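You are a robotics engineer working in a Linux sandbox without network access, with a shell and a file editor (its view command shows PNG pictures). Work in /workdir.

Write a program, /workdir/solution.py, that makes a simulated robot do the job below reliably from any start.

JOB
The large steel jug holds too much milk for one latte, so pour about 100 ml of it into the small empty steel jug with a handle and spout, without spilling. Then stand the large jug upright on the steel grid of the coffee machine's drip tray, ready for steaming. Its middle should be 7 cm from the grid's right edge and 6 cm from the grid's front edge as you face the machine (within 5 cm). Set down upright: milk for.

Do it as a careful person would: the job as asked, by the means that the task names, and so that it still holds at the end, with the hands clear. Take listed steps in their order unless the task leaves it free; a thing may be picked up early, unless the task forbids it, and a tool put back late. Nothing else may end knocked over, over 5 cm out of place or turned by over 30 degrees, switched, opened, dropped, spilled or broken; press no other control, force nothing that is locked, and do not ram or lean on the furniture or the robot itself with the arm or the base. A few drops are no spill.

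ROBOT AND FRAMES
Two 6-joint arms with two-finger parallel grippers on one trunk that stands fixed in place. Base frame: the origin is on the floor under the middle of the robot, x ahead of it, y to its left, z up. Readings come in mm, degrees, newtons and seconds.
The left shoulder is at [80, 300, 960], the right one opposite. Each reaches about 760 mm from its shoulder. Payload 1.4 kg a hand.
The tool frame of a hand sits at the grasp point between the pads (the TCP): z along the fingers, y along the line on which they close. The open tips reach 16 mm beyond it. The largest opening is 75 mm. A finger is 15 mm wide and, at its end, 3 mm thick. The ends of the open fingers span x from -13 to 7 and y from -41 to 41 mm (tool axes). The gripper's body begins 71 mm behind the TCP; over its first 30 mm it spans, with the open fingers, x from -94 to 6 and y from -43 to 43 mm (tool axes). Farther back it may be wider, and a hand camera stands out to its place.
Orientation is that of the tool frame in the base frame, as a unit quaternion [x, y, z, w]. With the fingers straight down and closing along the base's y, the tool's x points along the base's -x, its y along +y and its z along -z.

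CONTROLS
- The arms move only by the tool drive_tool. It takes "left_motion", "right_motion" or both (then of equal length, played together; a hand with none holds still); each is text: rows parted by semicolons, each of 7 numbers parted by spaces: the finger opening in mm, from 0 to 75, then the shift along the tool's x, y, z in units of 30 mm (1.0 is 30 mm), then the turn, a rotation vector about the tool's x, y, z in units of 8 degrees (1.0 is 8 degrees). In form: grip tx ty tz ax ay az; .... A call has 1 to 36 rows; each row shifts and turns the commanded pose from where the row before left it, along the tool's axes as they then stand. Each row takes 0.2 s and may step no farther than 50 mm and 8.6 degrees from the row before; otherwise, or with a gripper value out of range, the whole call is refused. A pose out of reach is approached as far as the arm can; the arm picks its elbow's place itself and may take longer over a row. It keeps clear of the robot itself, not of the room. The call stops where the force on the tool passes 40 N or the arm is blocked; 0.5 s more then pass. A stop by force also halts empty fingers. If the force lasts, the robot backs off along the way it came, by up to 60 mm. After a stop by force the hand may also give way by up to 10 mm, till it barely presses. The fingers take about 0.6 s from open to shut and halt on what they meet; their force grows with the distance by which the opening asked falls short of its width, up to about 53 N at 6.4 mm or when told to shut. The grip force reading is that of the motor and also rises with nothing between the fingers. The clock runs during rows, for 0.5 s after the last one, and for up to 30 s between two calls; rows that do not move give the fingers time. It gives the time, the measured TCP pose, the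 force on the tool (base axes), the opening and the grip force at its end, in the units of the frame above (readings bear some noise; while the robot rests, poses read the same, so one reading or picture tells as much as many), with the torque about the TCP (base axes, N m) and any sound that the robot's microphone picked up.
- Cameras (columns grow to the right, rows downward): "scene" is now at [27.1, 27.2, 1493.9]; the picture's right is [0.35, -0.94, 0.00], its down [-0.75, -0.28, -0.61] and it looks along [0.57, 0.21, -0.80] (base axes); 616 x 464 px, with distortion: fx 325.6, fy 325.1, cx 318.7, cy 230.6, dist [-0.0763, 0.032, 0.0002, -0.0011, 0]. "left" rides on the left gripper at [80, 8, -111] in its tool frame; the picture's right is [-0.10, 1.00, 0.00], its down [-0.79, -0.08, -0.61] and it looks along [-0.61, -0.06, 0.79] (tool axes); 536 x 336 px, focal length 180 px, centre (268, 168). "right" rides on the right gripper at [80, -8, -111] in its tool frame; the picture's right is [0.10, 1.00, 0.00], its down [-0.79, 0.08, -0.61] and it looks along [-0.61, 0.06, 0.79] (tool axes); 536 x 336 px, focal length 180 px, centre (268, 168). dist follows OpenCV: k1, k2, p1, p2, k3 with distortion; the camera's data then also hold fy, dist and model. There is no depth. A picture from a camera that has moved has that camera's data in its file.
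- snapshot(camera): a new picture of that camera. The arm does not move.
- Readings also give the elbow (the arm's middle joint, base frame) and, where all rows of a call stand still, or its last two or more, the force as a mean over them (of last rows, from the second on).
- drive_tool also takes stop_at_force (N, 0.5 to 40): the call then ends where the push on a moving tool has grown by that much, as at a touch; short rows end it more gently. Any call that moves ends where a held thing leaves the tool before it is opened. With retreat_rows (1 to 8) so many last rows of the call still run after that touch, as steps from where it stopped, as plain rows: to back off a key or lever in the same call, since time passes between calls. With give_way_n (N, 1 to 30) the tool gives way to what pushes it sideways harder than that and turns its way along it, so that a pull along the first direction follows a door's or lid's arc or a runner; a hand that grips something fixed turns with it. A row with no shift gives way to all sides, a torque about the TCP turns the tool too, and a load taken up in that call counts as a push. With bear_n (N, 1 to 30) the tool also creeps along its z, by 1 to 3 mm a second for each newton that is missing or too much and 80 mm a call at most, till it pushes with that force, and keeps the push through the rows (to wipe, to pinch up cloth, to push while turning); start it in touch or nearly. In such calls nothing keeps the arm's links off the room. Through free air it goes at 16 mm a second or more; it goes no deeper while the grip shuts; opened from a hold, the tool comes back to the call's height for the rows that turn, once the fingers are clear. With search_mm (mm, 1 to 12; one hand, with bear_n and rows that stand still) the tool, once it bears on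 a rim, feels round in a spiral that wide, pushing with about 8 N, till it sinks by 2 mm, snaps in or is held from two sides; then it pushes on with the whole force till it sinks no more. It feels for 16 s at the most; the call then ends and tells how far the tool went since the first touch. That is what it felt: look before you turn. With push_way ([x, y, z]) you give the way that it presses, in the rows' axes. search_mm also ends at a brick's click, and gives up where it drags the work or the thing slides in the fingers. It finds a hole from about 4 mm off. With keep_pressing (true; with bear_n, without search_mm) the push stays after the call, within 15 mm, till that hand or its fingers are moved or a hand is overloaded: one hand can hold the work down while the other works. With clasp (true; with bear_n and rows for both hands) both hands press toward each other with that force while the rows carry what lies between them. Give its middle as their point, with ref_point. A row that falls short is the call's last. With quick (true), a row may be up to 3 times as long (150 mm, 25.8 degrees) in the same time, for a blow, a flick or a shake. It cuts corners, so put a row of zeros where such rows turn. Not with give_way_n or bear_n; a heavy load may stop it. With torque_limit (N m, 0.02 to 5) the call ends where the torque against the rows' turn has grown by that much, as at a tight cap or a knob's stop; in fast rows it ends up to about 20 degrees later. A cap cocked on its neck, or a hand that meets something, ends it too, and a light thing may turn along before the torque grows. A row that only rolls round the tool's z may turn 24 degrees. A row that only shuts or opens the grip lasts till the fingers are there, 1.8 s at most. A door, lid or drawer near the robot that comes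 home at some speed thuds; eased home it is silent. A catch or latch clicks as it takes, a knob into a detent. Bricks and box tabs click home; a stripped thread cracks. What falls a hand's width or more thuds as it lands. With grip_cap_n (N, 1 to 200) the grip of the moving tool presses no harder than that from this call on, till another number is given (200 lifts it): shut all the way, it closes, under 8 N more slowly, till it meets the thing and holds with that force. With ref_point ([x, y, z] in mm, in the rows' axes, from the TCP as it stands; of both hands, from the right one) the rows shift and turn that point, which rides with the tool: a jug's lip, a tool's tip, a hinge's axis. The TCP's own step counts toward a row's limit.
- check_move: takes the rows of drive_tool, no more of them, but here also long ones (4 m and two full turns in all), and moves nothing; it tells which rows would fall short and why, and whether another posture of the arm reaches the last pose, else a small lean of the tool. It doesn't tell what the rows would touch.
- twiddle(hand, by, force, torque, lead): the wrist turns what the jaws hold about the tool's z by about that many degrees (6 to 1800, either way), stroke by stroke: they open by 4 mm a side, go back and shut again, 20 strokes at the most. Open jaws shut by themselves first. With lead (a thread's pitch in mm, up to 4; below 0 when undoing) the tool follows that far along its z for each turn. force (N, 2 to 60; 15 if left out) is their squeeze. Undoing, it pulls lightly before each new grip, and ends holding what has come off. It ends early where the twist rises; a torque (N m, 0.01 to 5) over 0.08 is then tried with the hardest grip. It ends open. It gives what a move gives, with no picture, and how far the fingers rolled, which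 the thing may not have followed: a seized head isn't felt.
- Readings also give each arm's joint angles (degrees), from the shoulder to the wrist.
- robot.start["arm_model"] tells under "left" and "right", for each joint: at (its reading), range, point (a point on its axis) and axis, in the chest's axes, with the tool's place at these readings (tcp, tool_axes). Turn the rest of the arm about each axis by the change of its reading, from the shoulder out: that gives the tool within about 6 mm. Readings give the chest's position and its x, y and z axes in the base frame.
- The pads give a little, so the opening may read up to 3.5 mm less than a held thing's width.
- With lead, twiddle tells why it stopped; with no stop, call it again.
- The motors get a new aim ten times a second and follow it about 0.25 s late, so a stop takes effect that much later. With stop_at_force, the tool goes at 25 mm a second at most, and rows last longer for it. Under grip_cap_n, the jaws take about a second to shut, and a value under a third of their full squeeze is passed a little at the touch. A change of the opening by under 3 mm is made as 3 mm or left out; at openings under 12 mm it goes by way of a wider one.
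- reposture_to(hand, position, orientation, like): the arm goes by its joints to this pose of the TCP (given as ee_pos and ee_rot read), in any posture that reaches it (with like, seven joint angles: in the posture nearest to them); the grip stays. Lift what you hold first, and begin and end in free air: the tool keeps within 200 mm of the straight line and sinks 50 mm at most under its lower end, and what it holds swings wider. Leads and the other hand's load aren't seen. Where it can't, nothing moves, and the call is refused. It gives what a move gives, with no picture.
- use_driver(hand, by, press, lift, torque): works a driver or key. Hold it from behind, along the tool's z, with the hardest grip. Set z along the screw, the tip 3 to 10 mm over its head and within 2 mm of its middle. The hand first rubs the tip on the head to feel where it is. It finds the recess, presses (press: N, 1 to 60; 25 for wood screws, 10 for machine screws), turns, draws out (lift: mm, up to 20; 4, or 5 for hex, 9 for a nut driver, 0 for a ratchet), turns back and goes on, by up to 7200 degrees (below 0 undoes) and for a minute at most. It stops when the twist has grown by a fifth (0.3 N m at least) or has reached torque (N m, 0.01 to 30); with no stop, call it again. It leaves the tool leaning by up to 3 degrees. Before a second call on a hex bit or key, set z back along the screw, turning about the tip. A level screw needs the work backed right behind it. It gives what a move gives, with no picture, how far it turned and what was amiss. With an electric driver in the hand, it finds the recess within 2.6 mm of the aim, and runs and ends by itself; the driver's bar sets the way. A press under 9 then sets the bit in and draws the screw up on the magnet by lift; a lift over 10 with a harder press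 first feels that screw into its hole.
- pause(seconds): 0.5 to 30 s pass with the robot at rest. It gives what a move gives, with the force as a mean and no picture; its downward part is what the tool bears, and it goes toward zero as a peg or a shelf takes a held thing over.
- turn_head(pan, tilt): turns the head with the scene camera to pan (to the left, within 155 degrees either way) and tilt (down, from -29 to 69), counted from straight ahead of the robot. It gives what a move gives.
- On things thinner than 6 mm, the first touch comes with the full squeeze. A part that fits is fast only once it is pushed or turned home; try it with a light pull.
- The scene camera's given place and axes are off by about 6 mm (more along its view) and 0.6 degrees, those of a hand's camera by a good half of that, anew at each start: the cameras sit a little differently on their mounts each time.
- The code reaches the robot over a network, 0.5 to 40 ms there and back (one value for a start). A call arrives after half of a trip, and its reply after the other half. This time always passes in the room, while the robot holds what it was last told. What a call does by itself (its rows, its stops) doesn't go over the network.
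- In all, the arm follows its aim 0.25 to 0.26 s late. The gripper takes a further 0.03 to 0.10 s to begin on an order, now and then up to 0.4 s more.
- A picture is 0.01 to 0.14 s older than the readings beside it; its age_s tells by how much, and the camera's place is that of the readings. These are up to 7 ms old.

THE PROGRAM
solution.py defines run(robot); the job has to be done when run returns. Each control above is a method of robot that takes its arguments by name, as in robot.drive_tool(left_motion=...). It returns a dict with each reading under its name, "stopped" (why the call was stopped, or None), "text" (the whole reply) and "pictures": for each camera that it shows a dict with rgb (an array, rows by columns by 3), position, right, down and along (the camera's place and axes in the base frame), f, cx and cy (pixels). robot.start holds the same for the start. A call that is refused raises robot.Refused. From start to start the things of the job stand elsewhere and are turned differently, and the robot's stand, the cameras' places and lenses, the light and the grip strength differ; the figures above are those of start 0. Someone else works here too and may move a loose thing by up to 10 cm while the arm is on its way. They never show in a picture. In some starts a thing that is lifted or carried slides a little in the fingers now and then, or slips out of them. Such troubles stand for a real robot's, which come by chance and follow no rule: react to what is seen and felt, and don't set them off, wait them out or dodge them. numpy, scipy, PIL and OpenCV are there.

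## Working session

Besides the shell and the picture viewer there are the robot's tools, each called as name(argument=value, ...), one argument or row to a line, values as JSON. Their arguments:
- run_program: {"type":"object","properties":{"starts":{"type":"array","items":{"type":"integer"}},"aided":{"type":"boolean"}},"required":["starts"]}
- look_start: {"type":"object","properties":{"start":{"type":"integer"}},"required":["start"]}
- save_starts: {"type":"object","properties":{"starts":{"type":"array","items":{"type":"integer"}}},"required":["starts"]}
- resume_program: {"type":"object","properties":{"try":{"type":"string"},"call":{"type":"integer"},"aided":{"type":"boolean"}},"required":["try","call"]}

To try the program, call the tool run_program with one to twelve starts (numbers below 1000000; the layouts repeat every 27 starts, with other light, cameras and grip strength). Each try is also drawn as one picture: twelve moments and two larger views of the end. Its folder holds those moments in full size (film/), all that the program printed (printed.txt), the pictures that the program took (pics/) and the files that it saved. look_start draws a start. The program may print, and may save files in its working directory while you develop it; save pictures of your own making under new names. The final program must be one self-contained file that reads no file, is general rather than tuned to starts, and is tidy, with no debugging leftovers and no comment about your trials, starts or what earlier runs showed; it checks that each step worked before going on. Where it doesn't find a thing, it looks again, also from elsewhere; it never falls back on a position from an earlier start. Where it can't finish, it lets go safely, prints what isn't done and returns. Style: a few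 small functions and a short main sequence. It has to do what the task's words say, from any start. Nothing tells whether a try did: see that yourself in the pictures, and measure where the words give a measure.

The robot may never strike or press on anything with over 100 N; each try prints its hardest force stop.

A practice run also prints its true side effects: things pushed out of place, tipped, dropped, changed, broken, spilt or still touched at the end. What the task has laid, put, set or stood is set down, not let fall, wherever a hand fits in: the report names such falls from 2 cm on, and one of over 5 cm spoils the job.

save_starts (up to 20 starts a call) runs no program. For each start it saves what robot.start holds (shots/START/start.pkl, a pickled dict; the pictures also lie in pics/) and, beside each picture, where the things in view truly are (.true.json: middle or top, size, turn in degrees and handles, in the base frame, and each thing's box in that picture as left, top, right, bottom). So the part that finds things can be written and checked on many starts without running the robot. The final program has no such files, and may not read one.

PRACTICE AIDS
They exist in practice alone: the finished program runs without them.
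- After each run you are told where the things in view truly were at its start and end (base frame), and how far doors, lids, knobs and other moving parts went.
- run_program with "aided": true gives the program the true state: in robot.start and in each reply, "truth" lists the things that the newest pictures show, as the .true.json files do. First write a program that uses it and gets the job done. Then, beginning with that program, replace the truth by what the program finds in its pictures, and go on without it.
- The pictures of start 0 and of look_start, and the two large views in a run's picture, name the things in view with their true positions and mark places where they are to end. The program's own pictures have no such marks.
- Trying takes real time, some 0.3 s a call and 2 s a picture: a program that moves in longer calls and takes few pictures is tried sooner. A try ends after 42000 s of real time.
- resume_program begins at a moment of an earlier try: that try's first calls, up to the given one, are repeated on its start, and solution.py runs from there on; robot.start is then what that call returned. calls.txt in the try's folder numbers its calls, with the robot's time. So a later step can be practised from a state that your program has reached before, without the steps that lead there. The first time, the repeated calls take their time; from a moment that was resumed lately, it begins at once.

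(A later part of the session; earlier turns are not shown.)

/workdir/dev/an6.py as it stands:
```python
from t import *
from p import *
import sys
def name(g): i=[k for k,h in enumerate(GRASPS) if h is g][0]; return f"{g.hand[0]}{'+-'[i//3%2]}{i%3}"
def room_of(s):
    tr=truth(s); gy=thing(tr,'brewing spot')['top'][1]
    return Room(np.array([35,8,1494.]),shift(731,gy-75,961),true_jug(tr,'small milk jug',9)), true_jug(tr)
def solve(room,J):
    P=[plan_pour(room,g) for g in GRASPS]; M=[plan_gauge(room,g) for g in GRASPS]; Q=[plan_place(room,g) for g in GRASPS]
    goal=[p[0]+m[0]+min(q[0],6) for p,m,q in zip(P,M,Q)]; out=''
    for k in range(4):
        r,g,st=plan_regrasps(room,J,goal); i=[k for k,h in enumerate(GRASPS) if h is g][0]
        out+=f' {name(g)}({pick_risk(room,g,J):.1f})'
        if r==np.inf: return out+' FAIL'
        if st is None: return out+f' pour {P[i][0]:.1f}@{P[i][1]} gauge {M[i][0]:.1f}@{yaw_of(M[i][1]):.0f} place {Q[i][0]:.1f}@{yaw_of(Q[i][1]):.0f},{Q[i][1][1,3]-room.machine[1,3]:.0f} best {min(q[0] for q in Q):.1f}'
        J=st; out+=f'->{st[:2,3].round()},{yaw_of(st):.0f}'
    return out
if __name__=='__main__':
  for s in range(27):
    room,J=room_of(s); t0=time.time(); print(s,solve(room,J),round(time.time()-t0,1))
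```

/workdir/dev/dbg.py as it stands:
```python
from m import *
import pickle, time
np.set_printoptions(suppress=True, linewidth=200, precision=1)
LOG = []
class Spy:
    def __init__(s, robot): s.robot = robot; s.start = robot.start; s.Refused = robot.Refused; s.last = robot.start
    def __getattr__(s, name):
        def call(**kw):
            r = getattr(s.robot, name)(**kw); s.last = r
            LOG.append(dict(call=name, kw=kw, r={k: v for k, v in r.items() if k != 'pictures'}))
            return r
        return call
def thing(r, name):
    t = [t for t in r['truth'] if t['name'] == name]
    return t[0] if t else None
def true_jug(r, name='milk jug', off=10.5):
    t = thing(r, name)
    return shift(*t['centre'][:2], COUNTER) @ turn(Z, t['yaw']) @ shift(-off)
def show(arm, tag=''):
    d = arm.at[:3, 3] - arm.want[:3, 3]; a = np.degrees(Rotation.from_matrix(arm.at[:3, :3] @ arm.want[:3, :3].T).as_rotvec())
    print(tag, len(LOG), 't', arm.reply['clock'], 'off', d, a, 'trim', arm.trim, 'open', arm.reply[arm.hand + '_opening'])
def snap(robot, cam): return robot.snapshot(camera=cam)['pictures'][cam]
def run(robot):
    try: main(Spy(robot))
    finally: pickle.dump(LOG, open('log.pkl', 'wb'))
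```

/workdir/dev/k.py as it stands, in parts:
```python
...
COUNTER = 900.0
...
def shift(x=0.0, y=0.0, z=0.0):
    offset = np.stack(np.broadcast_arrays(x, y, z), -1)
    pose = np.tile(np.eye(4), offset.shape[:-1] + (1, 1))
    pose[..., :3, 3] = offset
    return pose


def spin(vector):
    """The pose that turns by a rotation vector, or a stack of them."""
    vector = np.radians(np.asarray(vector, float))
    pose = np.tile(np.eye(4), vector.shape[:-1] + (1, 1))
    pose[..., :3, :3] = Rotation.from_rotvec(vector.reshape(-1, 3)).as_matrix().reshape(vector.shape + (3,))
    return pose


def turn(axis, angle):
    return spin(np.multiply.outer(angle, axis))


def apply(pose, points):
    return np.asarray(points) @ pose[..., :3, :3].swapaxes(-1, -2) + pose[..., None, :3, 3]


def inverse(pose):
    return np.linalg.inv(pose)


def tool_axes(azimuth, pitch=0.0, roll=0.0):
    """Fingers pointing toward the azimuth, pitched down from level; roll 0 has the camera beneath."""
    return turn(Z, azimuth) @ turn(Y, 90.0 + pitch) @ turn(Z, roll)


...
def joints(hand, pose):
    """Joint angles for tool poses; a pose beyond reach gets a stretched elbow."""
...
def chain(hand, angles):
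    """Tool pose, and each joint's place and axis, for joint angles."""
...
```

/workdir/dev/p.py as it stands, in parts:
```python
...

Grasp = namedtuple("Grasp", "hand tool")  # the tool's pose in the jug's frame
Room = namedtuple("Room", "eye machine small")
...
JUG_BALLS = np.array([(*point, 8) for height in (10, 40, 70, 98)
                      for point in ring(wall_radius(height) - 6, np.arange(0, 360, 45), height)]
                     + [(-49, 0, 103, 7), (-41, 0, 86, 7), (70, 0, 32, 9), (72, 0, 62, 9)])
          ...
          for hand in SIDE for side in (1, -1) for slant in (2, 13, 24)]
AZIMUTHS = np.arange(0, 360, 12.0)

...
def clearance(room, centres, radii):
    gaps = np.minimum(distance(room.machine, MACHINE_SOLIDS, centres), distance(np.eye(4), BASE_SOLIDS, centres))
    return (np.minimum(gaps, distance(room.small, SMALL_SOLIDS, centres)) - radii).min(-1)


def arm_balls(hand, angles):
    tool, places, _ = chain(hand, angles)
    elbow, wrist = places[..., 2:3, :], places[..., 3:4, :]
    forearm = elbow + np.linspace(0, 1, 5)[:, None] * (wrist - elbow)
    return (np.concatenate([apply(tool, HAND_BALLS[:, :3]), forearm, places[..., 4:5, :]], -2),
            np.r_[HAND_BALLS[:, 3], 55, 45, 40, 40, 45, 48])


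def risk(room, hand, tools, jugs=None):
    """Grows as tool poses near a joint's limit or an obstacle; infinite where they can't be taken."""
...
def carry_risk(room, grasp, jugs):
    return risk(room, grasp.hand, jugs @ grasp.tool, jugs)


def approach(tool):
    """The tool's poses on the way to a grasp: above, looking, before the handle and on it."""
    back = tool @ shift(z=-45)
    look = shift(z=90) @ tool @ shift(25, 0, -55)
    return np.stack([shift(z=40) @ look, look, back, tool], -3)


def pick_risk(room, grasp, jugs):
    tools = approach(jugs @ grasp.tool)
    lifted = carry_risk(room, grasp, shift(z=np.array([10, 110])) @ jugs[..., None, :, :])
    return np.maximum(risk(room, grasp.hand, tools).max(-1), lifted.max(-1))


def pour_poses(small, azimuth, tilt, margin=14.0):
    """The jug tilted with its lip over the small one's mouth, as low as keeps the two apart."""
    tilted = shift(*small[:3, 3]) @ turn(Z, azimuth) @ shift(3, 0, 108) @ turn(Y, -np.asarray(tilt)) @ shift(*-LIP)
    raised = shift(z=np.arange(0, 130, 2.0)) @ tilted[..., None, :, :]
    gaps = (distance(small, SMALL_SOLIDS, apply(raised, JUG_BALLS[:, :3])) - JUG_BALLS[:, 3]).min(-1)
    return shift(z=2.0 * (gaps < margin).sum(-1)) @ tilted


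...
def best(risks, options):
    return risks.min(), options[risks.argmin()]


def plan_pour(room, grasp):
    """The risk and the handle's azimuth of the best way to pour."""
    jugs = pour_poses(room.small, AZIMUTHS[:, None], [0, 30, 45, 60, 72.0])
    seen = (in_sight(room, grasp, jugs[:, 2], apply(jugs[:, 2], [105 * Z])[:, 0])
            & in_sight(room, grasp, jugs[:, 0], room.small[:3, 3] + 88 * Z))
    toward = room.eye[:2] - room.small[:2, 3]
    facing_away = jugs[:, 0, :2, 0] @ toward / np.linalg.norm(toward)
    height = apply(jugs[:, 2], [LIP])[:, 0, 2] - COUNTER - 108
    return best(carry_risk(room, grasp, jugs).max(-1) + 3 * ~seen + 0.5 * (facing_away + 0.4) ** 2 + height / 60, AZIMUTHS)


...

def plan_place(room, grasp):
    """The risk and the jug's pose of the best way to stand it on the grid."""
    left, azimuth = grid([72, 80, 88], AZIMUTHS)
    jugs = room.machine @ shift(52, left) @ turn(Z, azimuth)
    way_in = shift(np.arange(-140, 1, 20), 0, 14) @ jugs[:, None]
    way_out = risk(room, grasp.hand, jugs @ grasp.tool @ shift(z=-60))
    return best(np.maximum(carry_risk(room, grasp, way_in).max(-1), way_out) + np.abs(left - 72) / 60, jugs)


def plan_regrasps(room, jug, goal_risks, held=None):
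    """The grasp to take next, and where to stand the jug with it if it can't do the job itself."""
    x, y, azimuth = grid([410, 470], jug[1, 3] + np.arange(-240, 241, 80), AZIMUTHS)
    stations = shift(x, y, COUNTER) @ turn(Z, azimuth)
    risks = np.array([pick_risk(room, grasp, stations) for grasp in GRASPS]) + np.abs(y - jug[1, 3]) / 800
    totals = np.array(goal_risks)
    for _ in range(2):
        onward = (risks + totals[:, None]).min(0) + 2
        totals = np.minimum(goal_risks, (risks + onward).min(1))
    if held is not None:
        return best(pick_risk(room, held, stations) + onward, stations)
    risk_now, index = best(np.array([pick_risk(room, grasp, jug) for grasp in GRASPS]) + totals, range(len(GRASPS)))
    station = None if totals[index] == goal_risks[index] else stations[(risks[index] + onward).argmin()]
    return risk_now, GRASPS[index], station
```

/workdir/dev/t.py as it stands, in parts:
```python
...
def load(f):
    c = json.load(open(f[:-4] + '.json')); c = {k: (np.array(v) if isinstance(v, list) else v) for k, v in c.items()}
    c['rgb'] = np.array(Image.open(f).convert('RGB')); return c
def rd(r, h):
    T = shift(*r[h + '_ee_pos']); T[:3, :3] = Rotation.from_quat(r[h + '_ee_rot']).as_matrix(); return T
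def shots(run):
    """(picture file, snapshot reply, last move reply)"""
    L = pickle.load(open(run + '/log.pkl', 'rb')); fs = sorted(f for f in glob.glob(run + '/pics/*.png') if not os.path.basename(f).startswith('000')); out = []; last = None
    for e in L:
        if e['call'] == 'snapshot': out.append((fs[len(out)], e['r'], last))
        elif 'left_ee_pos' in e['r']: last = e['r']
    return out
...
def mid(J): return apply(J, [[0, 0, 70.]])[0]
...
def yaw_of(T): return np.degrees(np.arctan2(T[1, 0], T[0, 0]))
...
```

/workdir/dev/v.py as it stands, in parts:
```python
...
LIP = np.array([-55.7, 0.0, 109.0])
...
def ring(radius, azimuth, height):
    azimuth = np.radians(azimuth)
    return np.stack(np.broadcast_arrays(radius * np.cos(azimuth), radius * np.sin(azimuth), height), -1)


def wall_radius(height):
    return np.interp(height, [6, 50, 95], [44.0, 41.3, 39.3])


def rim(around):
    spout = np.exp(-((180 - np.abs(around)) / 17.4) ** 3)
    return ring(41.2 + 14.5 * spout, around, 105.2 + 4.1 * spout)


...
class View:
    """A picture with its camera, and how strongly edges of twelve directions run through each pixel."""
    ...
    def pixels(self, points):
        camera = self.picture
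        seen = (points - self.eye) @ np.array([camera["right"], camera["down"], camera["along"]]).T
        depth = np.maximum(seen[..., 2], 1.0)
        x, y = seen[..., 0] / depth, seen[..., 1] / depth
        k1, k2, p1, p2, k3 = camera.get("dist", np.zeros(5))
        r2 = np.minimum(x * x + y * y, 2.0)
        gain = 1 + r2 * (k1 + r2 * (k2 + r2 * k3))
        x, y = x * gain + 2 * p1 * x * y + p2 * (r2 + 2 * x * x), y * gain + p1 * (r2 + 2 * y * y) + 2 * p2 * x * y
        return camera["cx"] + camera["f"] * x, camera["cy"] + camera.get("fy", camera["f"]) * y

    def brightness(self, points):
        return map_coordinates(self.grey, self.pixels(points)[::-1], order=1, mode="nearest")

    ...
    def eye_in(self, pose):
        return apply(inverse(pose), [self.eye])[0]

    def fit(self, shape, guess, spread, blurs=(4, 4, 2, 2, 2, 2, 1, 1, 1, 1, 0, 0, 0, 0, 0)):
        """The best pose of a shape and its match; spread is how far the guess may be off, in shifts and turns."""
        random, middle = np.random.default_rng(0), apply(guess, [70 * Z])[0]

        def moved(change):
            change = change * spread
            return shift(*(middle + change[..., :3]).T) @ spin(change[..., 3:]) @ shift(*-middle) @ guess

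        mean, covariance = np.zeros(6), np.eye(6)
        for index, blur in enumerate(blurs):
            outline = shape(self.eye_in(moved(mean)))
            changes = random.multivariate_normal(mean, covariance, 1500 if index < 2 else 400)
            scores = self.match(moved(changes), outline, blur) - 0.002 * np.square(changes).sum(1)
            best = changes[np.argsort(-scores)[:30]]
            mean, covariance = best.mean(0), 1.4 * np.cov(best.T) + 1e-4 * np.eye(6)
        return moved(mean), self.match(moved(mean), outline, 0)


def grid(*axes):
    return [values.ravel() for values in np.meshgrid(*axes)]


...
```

```bash
cd /workdir/dev && python - <<'E'
import re
p=open('p.py').read()
p=p.replace('''Grasp = namedtuple("Grasp", "hand tool")  # the tool's pose in the jug's frame''','''Grasp = namedtuple("Grasp", "hand tool by_handle")  # tool: its pose in the jug's frame''')
a=p.index('PINCH ='); b=p.index('AZIMUTHS =')
p=p[:a]+'''# A level hand pinches the flat top of the handle from the side, so that rolling the wrist pours.
# Where the handle can't be reached, a pinch on the rim serves to stand the jug elsewhere first.
GRASPS = ([Grasp(hand, shift(51 / np.cos(np.radians(slant)), 0, 94)
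                 @ tool_axes(side * (slant - 90), 0, -side * 90.0) @ shift(z=-2), True)
           for hand in SIDE for side in (1, -1) for slant in (2, 13, 24)]
          + [Grasp(hand, turn(Z, azimuth) @ shift(39, 0, 99) @ tool_axes(side * 90.0, 45), False)
             for hand in SIDE for side in (1, -1) for azimuth in (-125.0, -95.0, -65.0, 65.0, 95.0, 125.0)])
LIFT = 120.0
'''+p[b:]
p=p.replace('np.array([10, 110])','np.array([10, LIFT])').replace("lifted.max(-1))","lifted.max(-1)) + 4 * (not grasp.by_handle)")
a=p.index('def plan_place'); b=p.index('def plan_regrasps')
p=p[:a]+'''def way_in(jug):
    """The jug's poses from before the machine to just over its place on the grid."""
    return shift(np.array([-150, -120, -90, -60, -30, 0]), 0, np.array([50, 50, 40, 16, 14, 12])) @ jug[..., None, :, :]


def plan_place(room, grasp):
    """The risk and the jug's pose of the best way to stand it on the grid."""
    left, azimuth = grid([72, 78, 84], AZIMUTHS)
    jugs = room.machine @ shift(54, left) @ turn(Z, azimuth)
    way_out = risk(room, grasp.hand, jugs @ grasp.tool @ shift(z=-60))
    return best(np.maximum(carry_risk(room, grasp, way_in(jugs)).max(-1), way_out) + (left - 72) / 60, jugs)


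'''+p[b:]
p+='''

def route(room, hand, start, end, held=None):
    """Tool poses from start to end by the joints: directly, or with the arm drawn in if that is clearer."""
    first, last = joints(hand, start), joints(hand, end)
    middle = (first + last) / 2
    drawn_in = np.r_[middle[0], 0, 125, middle[1:4].sum() - 125, middle[4:]]
    gaps, paths = [], []
    for via in (middle, drawn_in):
        angles = np.vstack([np.linspace(a, b, int(np.abs(b - a).max() / 3.5) + 2)[1:] for a, b in [(first, via), (via, last)]])
        paths.append(chain(hand, angles)[0])
        gap = clearance(room, *arm_balls(hand, angles))
        if held is not None:
            gap = np.minimum(gap, clearance(room, apply(paths[-1] @ inverse(held), JUG_BALLS[:, :3]), JUG_BALLS[:, 3]))
        gaps.append(np.square(np.maximum(25 - gap, 0)).sum())
    return paths[gaps[1] + 100 < gaps[0]]
'''
p=p.replace("return paths[gaps[1] + 100 < gaps[0]]","return paths[int(gaps[1] + 100 < gaps[0])]")
open('p.py','w').write(p)
s=open('an6.py').read()
s=s.replace('''{'+-'[i//3%2]}{i%3}"''','''{'+-'[i//3%2]}{i%3}" if i<12 else f"{g.hand[0]}rim{i}"''').replace("for g in GRASPS]; M","for g in GRASPS[:12]]; M").replace("for g in GRASPS]; Q","for g in GRASPS[:12]]; Q").replace("plan_place(room,g) for g in GRASPS]","plan_place(room,g) for g in GRASPS[:12]]").replace("zip(P,M,Q)];","zip(P,M,Q)]+[np.inf]*24;").replace("p[0]+m[0]+min","p[0]+m[0]+min")
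s=s.replace("""  for s in range(27):""","""  if len(sys.argv)>1:
    rng=np.random.default_rng(int(sys.argv[1])); n=0
    for k in range(150):
        s=k%27; room,J=room_of(s); a=rng.uniform(0,7); d=shift(*(rng.uniform(50,100)*np.array([np.cos(a),np.sin(a)])))
        if k%2: J=d@J@turn(Z,rng.uniform(-20,20))
        else: room=room._replace(small=d@room.small)
        if min(J[0,3],room.small[0,3])<380 or max(J[0,3],room.small[0,3])>640 or np.linalg.norm(J[:2,3]-room.small[:2,3])<130: continue
        o=solve(room,J); n+=1
        if 'FAIL' in o or 'best inf' in o or o.count('->')>1 or 'pour 4' in o or 'gauge 3' in o: print(s,J[:2,3].round(),round(yaw_of(J)),room.small[:2,3].round(),o)
    print(n); sys.exit()
  for s in range(27):""")
open('an6.py','w').write(s)
v=open('v.py').read()
v=v.replace('''return camera["cx"] + camera["f"] * x, camera["cy"] + camera.get("fy", camera["f"]) * y''','''return camera["cx"] - 0.5 + camera["f"] * x, camera["cy"] - 0.5 + camera.get("fy", camera["f"]) * y''')
v=v.replace('''        random, middle = np.random.default_rng(0), apply(guess, [70 * Z])[0]
''','''        random = np.random.default_rng(0)
''').replace('''shift(*(middle + change[..., :3]).T) @ spin(change[..., 3:]) @ shift(*-middle) @ guess''','''shift(*change[..., :3].T) @ guess @ shift(z=70) @ spin(change[..., 3:]) @ shift(z=-70)''')
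v+='''

# ---------------------------------------------------------------- the milk

def inside_of_jug():
    """The middles of the 2 mm cubes that fill the large jug."""
    x, y, z = grid(np.arange(-57, 45, 2.0), np.arange(-45, 46, 2.0), np.arange(3, 110, 2.0))
    spout = np.hypot(*rim(np.degrees(np.arctan2(y, x)))[:, :2].T) - 40
    inside = np.hypot(x, y) < wall_radius(z) - 1 + spout * np.clip((z - 60) / 49, 0, 1) ** 2
    return np.c_[x, y, z][inside]


CUBES, CUBE_ML = inside_of_jug(), 0.008


def tilt_for(volume):
    """The tilt at which so much milk just reaches the lip."""
    tilts = np.arange(85, 15, -1.0)
    below = [((CUBES - LIP) @ [np.sin(angle), 0, np.cos(angle)] < 0).sum() for angle in np.radians(tilts)]
    return np.interp(volume, CUBE_ML * np.array(below), tilts)


def milk_volume(view, jug):
    """The milk in a nearly upright jug, from the line where it meets the far wall, and that line's contrast."""
    eye, levels = view.eye_in(jug), np.arange(10, 88, 0.25)[:, None]
    around = np.degrees(np.arctan2(-eye[1], -eye[0])) + np.linspace(-50, 50, 41)
    edge = ring(wall_radius(levels) - 1, around, levels)
    edge[..., 2] -= edge[..., :2] @ jug[2, :2]
    at_rim = edge + (eye - edge) * (105 - edge[..., 2:]) / (eye[2] - edge[..., 2:])
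    visible = np.hypot(at_rim[..., 0], at_rim[..., 1]) < 36
    rise = view.brightness(apply(jug, edge - 1.5 * Z)) - view.brightness(apply(jug, edge + 1.5 * Z))
    contrast = gaussian_filter((rise.clip(-0.3, 0.3) * visible).sum(1) / np.maximum(visible.sum(1), 20), 2)
    level = levels[contrast.argmax(), 0]
    return CUBE_ML * ((level - CUBES[:, 2]) / 2 + 0.5).clip(0, 1).sum(), contrast.max()
'''
open('v.py','w').write(v)
E
cat > an7.py <<'E'
from t import *
from p import *
G=GRASPS[1].tool; ims=[]
for f,r,m in shots('../runs/007_start22'):
    if f[-13:-10] in ('045','052','095'):
        pic=load(f); V=View(pic); J,sc=V.fit(bare_jug_outline,rd(m,'left')@inverse(G),[15,15,10,3,3,5]); v,c=milk_volume(V,J); print(f[-13:],sc,v,c,tilt_for(v),mid(J),J[2,:2]*57.3)
print([(v,round(tilt_for(v),1)) for v in range(100,420,25)])
E
python an7.py; python an6.py | awk '/rim|FAIL|inf|gauge 3/' & python an6.py 1; wait
```

```text
045_scene.png 0.5274279 271.36 0.12032995090712091 45.36014625228519 [ 314.1   52.8 1183.5] [-2.4 -0.3]
052_scene.png 0.5411877 273.912 0.11179812910047829 45.06855575868373 [ 264.9   53.5 1252.2] [-0.8 -1.3]
095_scene.png 0.51974213 221.248 0.11954688025978819 49.835654596100284 [ 312.4   54.2 1184.3] [-2.6 -0.4]
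[(100, np.float64(61.5)), (125, np.float64(58.7)), (150, np.float64(56.2)), (175, np.float64(53.9)), (200, np.float64(51.7)), (225, np.float64(49.5)), (250, np.float64(47.4)), (275, np.float64(45.0)), (300, np.float64(42.6)), (325, np.float64(39.9)), (350, np.float64(36.8)), (375, np.float64(33.4)), (400, np.float64(29.7))]
0  l-0(0.8) pour 1.4@312.0 gauge 3.4@180 place 1.1@-132,84 best 0.7 0.8
1  rrim29(4.3)->[410.  52.],180 r+0(0.8) pour 1.3@72.0 gauge 3.4@180 place 0.7@132,78 best 0.7 1.1
2  l+0(inf) FAIL 0.8
4  l-0(0.5) pour 4.4@288.0 gauge 3.4@180 place 1.1@-132,84 best 0.7 0.8
5  l+0(inf) FAIL 0.8
8  l-0(0.7) pour 1.5@300.0 gauge 3.4@180 place 1.1@-132,84 best 0.8 0.8
13  r+2(0.4) pour 4.2@96.0 gauge 3.4@168 place 1.0@132,72 best 0.7 0.7
16  l+0(inf) FAIL 0.8
24  l-0(1.4) pour 1.2@312.0 gauge 3.4@180 place 1.1@-132,84 best 0.7 0.8
26  l-0(0.4) pour 1.5@300.0 gauge 3.4@180 place 2.1@-132,78 best 0.7 0.8
4 [541.  -4.] -137 [432. 186.]  l+0(inf) FAIL
5 [547. 164.] 76 [393. 259.]  l+0(inf) FAIL
7 [415. -22.] -151 [484. 299.]  l-2(1.0)->[470. 138.],-48 r-2(0.4)->[410. -22.],12 l+1(0.4) pour 1.2@84.0 gauge 0.3@12 place 0.8@108,84 best 0.7
8 [500. -44.] -124 [581. 124.]  l-0(0.7) pour 1.4@288.0 gauge 3.4@180 place 3.2@-144,84 best 2.2
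13 [ 464. -429.] 27 [626.   9.]  r+1(0.4) pour 4.2@96.0 gauge 3.4@180 place 0.8@144,78 best 0.7
21 [503.  52.] -116 [617. 198.]  l-0(0.7) pour 1.4@300.0 gauge 3.4@180 place 1.1@-132,84 best 0.8
24 [442.  55.] -165 [576. 358.]  l-0(1.4) pour 1.1@312.0 gauge 3.4@180 place 1.1@-132,84 best 0.7
25 [ 430. -159.] 174 [518. 363.]  l-0(0.4) pour 4.2@312.0 gauge 3.4@180 place 1.1@-132,84 best 0.7
26 [524. -94.] -172 [532. 266.]  l-0(0.4) pour 1.6@312.0 gauge 3.4@180 place 1.1@-132,84 best 0.7
0 [ 400. -105.] -161 [562. 258.]  l-0(0.9) pour 1.4@312.0 gauge 3.4@180 place 1.1@-132,84 best 0.7
1 [ 403. -188.] 144 [580.   4.]  rrim29(4.3)->[ 410. -108.],-168 l-2(0.5)->[470. 132.],-60 r-0(0.4) pour 1.1@288.0 gauge 0.3@-24 place 1.2@-132,84 best 0.7
2 [633.   7.] -144 [400. 231.]  l+0(inf) FAIL
5 [607.  98.] 84 [387. 197.]  l+0(inf) FAIL
7 [472. -41.] -141 [567. 337.]  l-0(0.7) pour 1.4@312.0 gauge 3.4@180 place 1.1@-132,84 best 0.7
8 [528.  19.] -131 [548. 179.]  l-0(0.6) pour 1.5@300.0 gauge 3.4@180 place 1.1@-132,84 best 0.8
13 [ 494. -346.] 22 [617. -62.]  r+2(0.4) pour 4.3@96.0 gauge 3.4@168 place 1.0@132,72 best 0.7
26 [601. -50.] -160 [556. 210.]  l-0(0.4) pour 1.5@300.0 gauge 3.4@180 place 2.1@-132,78 best 0.7
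2 [562.   9.] -148 [464. 269.]  l-0(0.5) pour 4.3@300.0 gauge 3.4@180 place 1.1@-132,84 best 0.7
4 [541.  -4.] -137 [437. 205.]  l-0(1.5) pour 1.7@300.0 gauge 3.4@180 place 1.1@-132,84 best 0.7
7 [428.  40.] -156 [484. 299.]  l-1(1.4)->[470. 120.],-60 r-1(0.4)->[410. -40.],0 l+1(0.4) pour 1.2@84.0 gauge 0.3@12 place 0.8@108,84 best 0.7
8 [500. -44.] -124 [573. 124.]  l-0(0.7) pour 1.4@288.0 gauge 3.4@180 place 2.7@-144,78 best 2.2
13 [ 552. -328.] 42 [626.   9.]  r+1(0.4) pour 4.2@96.0 gauge 3.4@180 place 0.8@144,78 best 0.7
16 [507.   8.] 45 [460. 145.]  l+0(inf) FAIL
19 [573. 164.] 76 [399. 273.]  l+0(inf) FAIL
21 [458.  53.] -100 [617. 198.]  l-2(1.0)->[470. 133.],-48 r-2(0.4)->[410.  53.],24 l+0(0.5) pour 1.1@96.0 gauge 0.3@24 place 0.8@108,84 best 0.8
24 [442.  55.] -165 [524. 312.]  l-0(1.4) pour 4.2@300.0 gauge 3.4@180 place 1.1@-132,84 best 0.7
26 [524. -94.] -172 [507. 160.]  l-0(0.4) pour 1.7@300.0 gauge 3.4@180 place 1.1@-132,84 best 0.7
0 [481. -71.] -166 [562. 258.]  l-0(0.5) pour 1.4@312.0 gauge 3.4@180 place 1.1@-132,84 best 0.7
1 [ 403. -188.] 144 [ 576. -134.]  rrim29(4.3)->[470. -28.],168 r+0(0.8) pour 2.1@60.0 gauge 3.4@180 place 0.7@132,78 best 0.7
2 [524.  89.] -158 [400. 231.]  lrim18(4.4)->[410.  89.],168 r+1(0.6)->[ 470. -151.],60 l+0(0.4) pour 1.2@60.0 gauge 0.3@24 place 0.7@120,84 best 0.7
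4 [469. -57.] -136 [391. 251.]  l-2(0.5)->[470. 103.],-60 r-2(0.5)->[ 470. -137.],0 l+0(0.4) pour 1.2@72.0 gauge 0.3@24 place 0.7@120,84 best 0.7
7 [472. -41.] -141 [528. 386.]  l-2(0.6)->[470. 119.],-48 r-2(0.4)->[410. 119.],24 l+0(0.7) pour 1.1@96.0 gauge 0.3@24 place 0.7@120,84 best 0.7
8 [535.  22.] -138 [548. 179.]  l-0(0.7) pour 1.5@300.0 gauge 3.4@180 place 1.1@-132,84 best 0.8
24 [411.  96.] -152 [593. 311.]  l-1(2.2)->[470.  96.],-72 r-1(0.6)->[410.  96.],12 l+1(0.4) pour 1.1@96.0 gauge 0.3@12 place 0.8@108,84 best 0.7
26 [603. -55.] -178 [556. 210.]  l+0(inf) FAIL
0 [422. -17.] -180 [604. 313.]  l-0(0.8) pour 1.2@312.0 gauge 3.4@180 place 1.1@-132,84 best 0.7
2 [562.   9.] -148 [481. 283.]  l-0(0.5) pour 4.2@300.0 gauge 3.4@180 place 1.1@-132,84 best 0.7
7 [555. -31.] -133 [484. 299.]  l-2(0.4)->[470. 129.],-48 r-2(0.4)->[410. -31.],0 l+1(0.4) pour 1.2@84.0 gauge 0.3@12 place 0.8@108,84 best 0.7
8 [500. -44.] -124 [569. 225.]  l-0(0.7) pour 1.4@312.0 gauge 3.4@180 place 1.1@-132,84 best 0.8
13 [ 440. -398.] 19 [626.   9.]  r+2(0.5) pour 4.2@96.0 gauge 3.4@168 place 1.0@132,72 best 0.7
16 [507.   8.] 45 [437. 197.]  l+0(inf) FAIL
21 [524.  -7.] -109 [617. 198.]  l-0(0.5) pour 1.4@300.0 gauge 3.4@180 place 1.1@-132,84 best 0.8
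24 [442.  55.] -165 [567. 385.]  l-0(1.4) pour 1.1@312.0 gauge 3.4@180 place 1.1@-132,84 best 0.7
26 [524. -94.] -172 [632. 167.]  l-1(0.6)->[470.  66.],-72 r-2(0.7)->[410.  66.],24 l+0(0.5) pour 1.1@84.0 gauge 0.3@24 place 1.4@132,72 best 1.4
0 [479.  53.] -167 [562. 258.]  l-0(1.0) pour 1.4@312.0 gauge 3.4@180 place 1.1@-132,84 best 0.7
1 [ 403. -188.] 144 [569.  16.]  rrim29(4.3)->[ 410. -108.],-168 l-2(0.5)->[470. 132.],-60 r-0(0.4) pour 1.1@300.0 gauge 0.3@-24 place 1.2@-132,84 best 0.7
2 [574.  70.] -148 [400. 231.]  l+0(inf) FAIL
4 [492. -40.] -126 [391. 251.]  l-2(0.5)->[470. 120.],-48 r-2(0.4)->[ 470. -120.],0 l+0(0.4) pour 1.2@72.0 gauge 0.3@24 place 0.7@120,84 best 0.7
7 [472. -41.] -141 [418. 281.]  l-2(0.6)->[470. 119.],-48 r-2(0.4)->[ 470. -121.],0 l+0(0.4) pour 1.2@72.0 gauge 0.3@24 place 0.7@120,84 best 0.7
8 [ 474. -115.] -143 [548. 179.]  l-0(0.7) pour 1.5@300.0 gauge 3.4@180 place 1.1@-132,84 best 0.8
10 [574.  11.] -178 [427. 303.]  l+0(inf) FAIL
13 [ 494. -346.] 22 [552.  48.]  r+2(0.4) pour 4.1@96.0 gauge 3.4@168 place 1.0@132,72 best 0.7
124
```

```bash
cd /workdir/dev && python - <<'E'
p=open('p.py').read()
p=p.replace("tool_axes(side * 90.0, 45)","tool_axes(side * 90.0, 38)").replace("LIFT = 120.0\n","SKIM, CLEAR = 18.0, 120.0  # lifts for moving the jug on the counter, and over the small jug\n")
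a=p.index('def approach'); b=p.index('def pour_poses')
p=p[:a]+'''def approach(tool):
    """The tool's poses on the way to a grasp: looking from above, before the jug and on it."""
    return np.stack([shift(z=85) @ tool @ shift(25, 0, -55), tool @ shift(z=-45), tool], -3)


def pick_risk(room, grasp, jugs):
    reaching = risk(room, grasp.hand, approach(jugs @ grasp.tool)).max(-1)
    return np.maximum(reaching, carry_risk(room, grasp, shift(z=SKIM) @ jugs)) + 4 * (not grasp.by_handle)


def skim_risk(room, grasp, jug, stations):
    """The risk of moving the jug low over the counter to each station."""
    start, ends = (joints(grasp.hand, shift(z=SKIM) @ pose @ grasp.tool) for pose in (jug, stations))
    tools = chain(grasp.hand, np.linspace(start, ends, 9))[0]
    return carry_risk(room, grasp, tools @ inverse(grasp.tool)).max(0)


'''+p[b:]
p=p.replace("3 * ~seen","8 * ~seen")
a=p.index('def plan_regrasps'); b=p.index('def route')
p=p[:a]+'''def plan_stations(room, jug, goal_risks):
    """Poses to stand the jug at, and for each grasp the risk of leaving it there and going on to the goal."""
    x, y, azimuth = grid([420, 480], jug[1, 3] + np.arange(-240, 241, 60), AZIMUTHS)
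    stations = shift(x, y, COUNTER) @ turn(Z, azimuth)
    risks = np.array([pick_risk(room, grasp, stations) for grasp in GRASPS]) + np.abs(y - jug[1, 3]) / 800
    totals = np.array(goal_risks)
    for _ in range(3):
        onward = risks + (risks + totals[:, None]).min(0) + 2
        totals = np.minimum(goal_risks, onward.min(1))
    return stations, onward


def plan_grasp(room, jug, goal_risks):
    """The grasp to take next, and where to stand the jug with it if that grasp doesn't serve the goal."""
    stations, onward = plan_stations(room, jug, goal_risks)
    options = []
    for grasp, goal_risk, station_risks in zip(GRASPS, goal_risks, onward):
        taking = pick_risk(room, grasp, jug)
        if taking < np.inf:
            moving, station = best(station_risks + skim_risk(room, grasp, jug, stations), stations)
            options += [(taking + goal_risk, grasp, None), (taking + moving, grasp, station)]
    return min(options, key=lambda option: option[0], default=(np.inf, None, None))


'''+p[b:]
open('p.py','w').write(p)
s=open('an6.py').read()
s=s.replace("plan_regrasps(room,J,goal); i","plan_grasp(room,J,goal)\n        if r==np.inf: return out+' FAIL'\n        i").replace("o.count('->')>1 or 'pour 4' in o or 'gauge 3' in o","o.count('->')>2 or 'pour 9' in o or 'gauge 8' in o")
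open('an6.py','w').write(s)
E
python an6.py | cut -c1-190 | sed 's/ best.*//' & python an6.py 1 > /tmp/o.txt; wait; cat /tmp/o.txt
```

```text
0  r+0(2.8)->[ 480. -137.],72 l+0(0.5) pour 1.1@96.0 gauge 0.3@24 place 0.7@120,84
1  rrim29(4.2)->[ 420. -128.],-156 l-2(0.4)->[ 480. -188.],-120 r-0(1.6) pour 1.1@288.0 gauge 0.3@-24 place 1.2@-132,84
2  lrim18(4.2)->[480.   9.],156 r+2(0.7)->[ 480. -171.],48 l+0(0.3) pour 1.2@60.0 gauge 0.3@24 place 0.7@120,84
3  r+1(0.4)->[ 480. -167.],60 l+0(0.4) pour 1.2@60.0 gauge 0.3@24 place 0.7@120,84
4  l-1(0.6)->[480.  56.],-72 r-2(0.6)->[ 480. -124.],-12 l+1(0.4) pour 1.3@60.0 gauge 0.3@12 place 0.8@108,84
5  r+2(0.4)->[ 480. -142.],48 l+0(0.3) pour 1.3@60.0 gauge 0.3@24 place 0.7@120,84
6  l+0(1.1) pour 1.1@96.0 gauge 0.3@24 place 0.7@120,84
7  l-2(0.6)->[480.  79.],-60 r-2(0.5)->[420. -41.],0 l+1(0.3) pour 1.2@84.0 gauge 0.3@12 place 0.8@108,84
8  l-2(0.5)->[480.  76.],-60 r-2(0.5)->[420. -44.],12 l+1(0.4) pour 1.1@72.0 gauge 0.3@12 place 1.1@108,84
9  l+2(0.6) pour 1.9@84.0 gauge 0.3@0 place 1.2@96,84
10  r+1(0.4)->[ 480. -127.],72 l+0(0.4) pour 1.1@72.0 gauge 0.3@24 place 0.7@120,84
11  r-2(1.3)->[ 420. -152.],-12 l+1(0.5) pour 1.1@84.0 gauge 0.3@12 place 1.1@108,84
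12  r-2(0.6)->[420.  22.],12 l+1(0.4) pour 1.1@96.0 gauge 0.3@12 place 0.8@108,84
13  r+2(0.4)->[ 480. -286.],36 l+2(0.3)->[ 420. -106.],-24 r-0(0.5) pour 1.1@288.0 gauge 0.3@-24 place 1.2@-132,84
14  l+0(2.0) pour 1.1@84.0 gauge 0.3@24 place 1.0@132,78
15  r-2(0.3)->[420.  32.],12 l+1(0.4) pour 1.3@36.0 gauge 0.3@12 place 0.8@108,84
16  rrim24(4.2)->[ 480. -112.],48 l+0(0.4) pour 1.1@84.0 gauge 0.3@24 place 0.7@120,84
17  r-2(0.7)->[420. -84.],0 l+0(0.4) pour 1.1@84.0 gauge 0.3@24 place 0.7@120,84
18  r+2(0.7)->[ 480. -143.],48 l+0(0.3) pour 1.2@60.0 gauge 0.3@24 place 0.7@120,84
19  l+0(0.6) pour 1.2@72.0 gauge 0.3@24 place 0.8@108,84
20  r-2(0.6)->[ 480. -146.],-12 l+1(0.5) pour 1.1@84.0 gauge 0.3@12 place 1.1@108,84
21  r-0(0.9)->[420. -36.],-12 l+1(0.8) pour 1.2@84.0 gauge 0.3@12 place 1.1@108,84
22  l+0(0.4) pour 1.1@96.0 gauge 0.3@24 place 0.7@120,84
23  r-2(1.2)->[480. -58.],0 l+0(0.7) pour 1.4@60.0 gauge 0.3@24 place 0.7@120,84
24  l-0(1.4)->[480. 115.],-72 r-1(0.8)->[420. 115.],12 l+1(0.6) pour 1.1@96.0 gauge 0.3@12 place 0.8@108,84
25  r+0(1.6)->[ 480. -134.],72 l+0(0.5) pour 1.1@108.0 gauge 0.3@24 place 0.7@120,84
26  l-1(0.6)->[480.  86.],-72 r-1(0.5)->[420. -94.],-12 l+1(0.5) pour 1.1@84.0 gauge 0.3@12 place 0.8@108,84
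2 [633.   7.] -144 [400. 231.]  FAIL
19 [573. 164.] 76 [399. 273.]  FAIL
26 [524. -94.] -172 [507. 160.]  l-0(0.4) pour 1.7@300.0 gauge 8.4@180 place 1.1@-132,84 best 0.7
124
```

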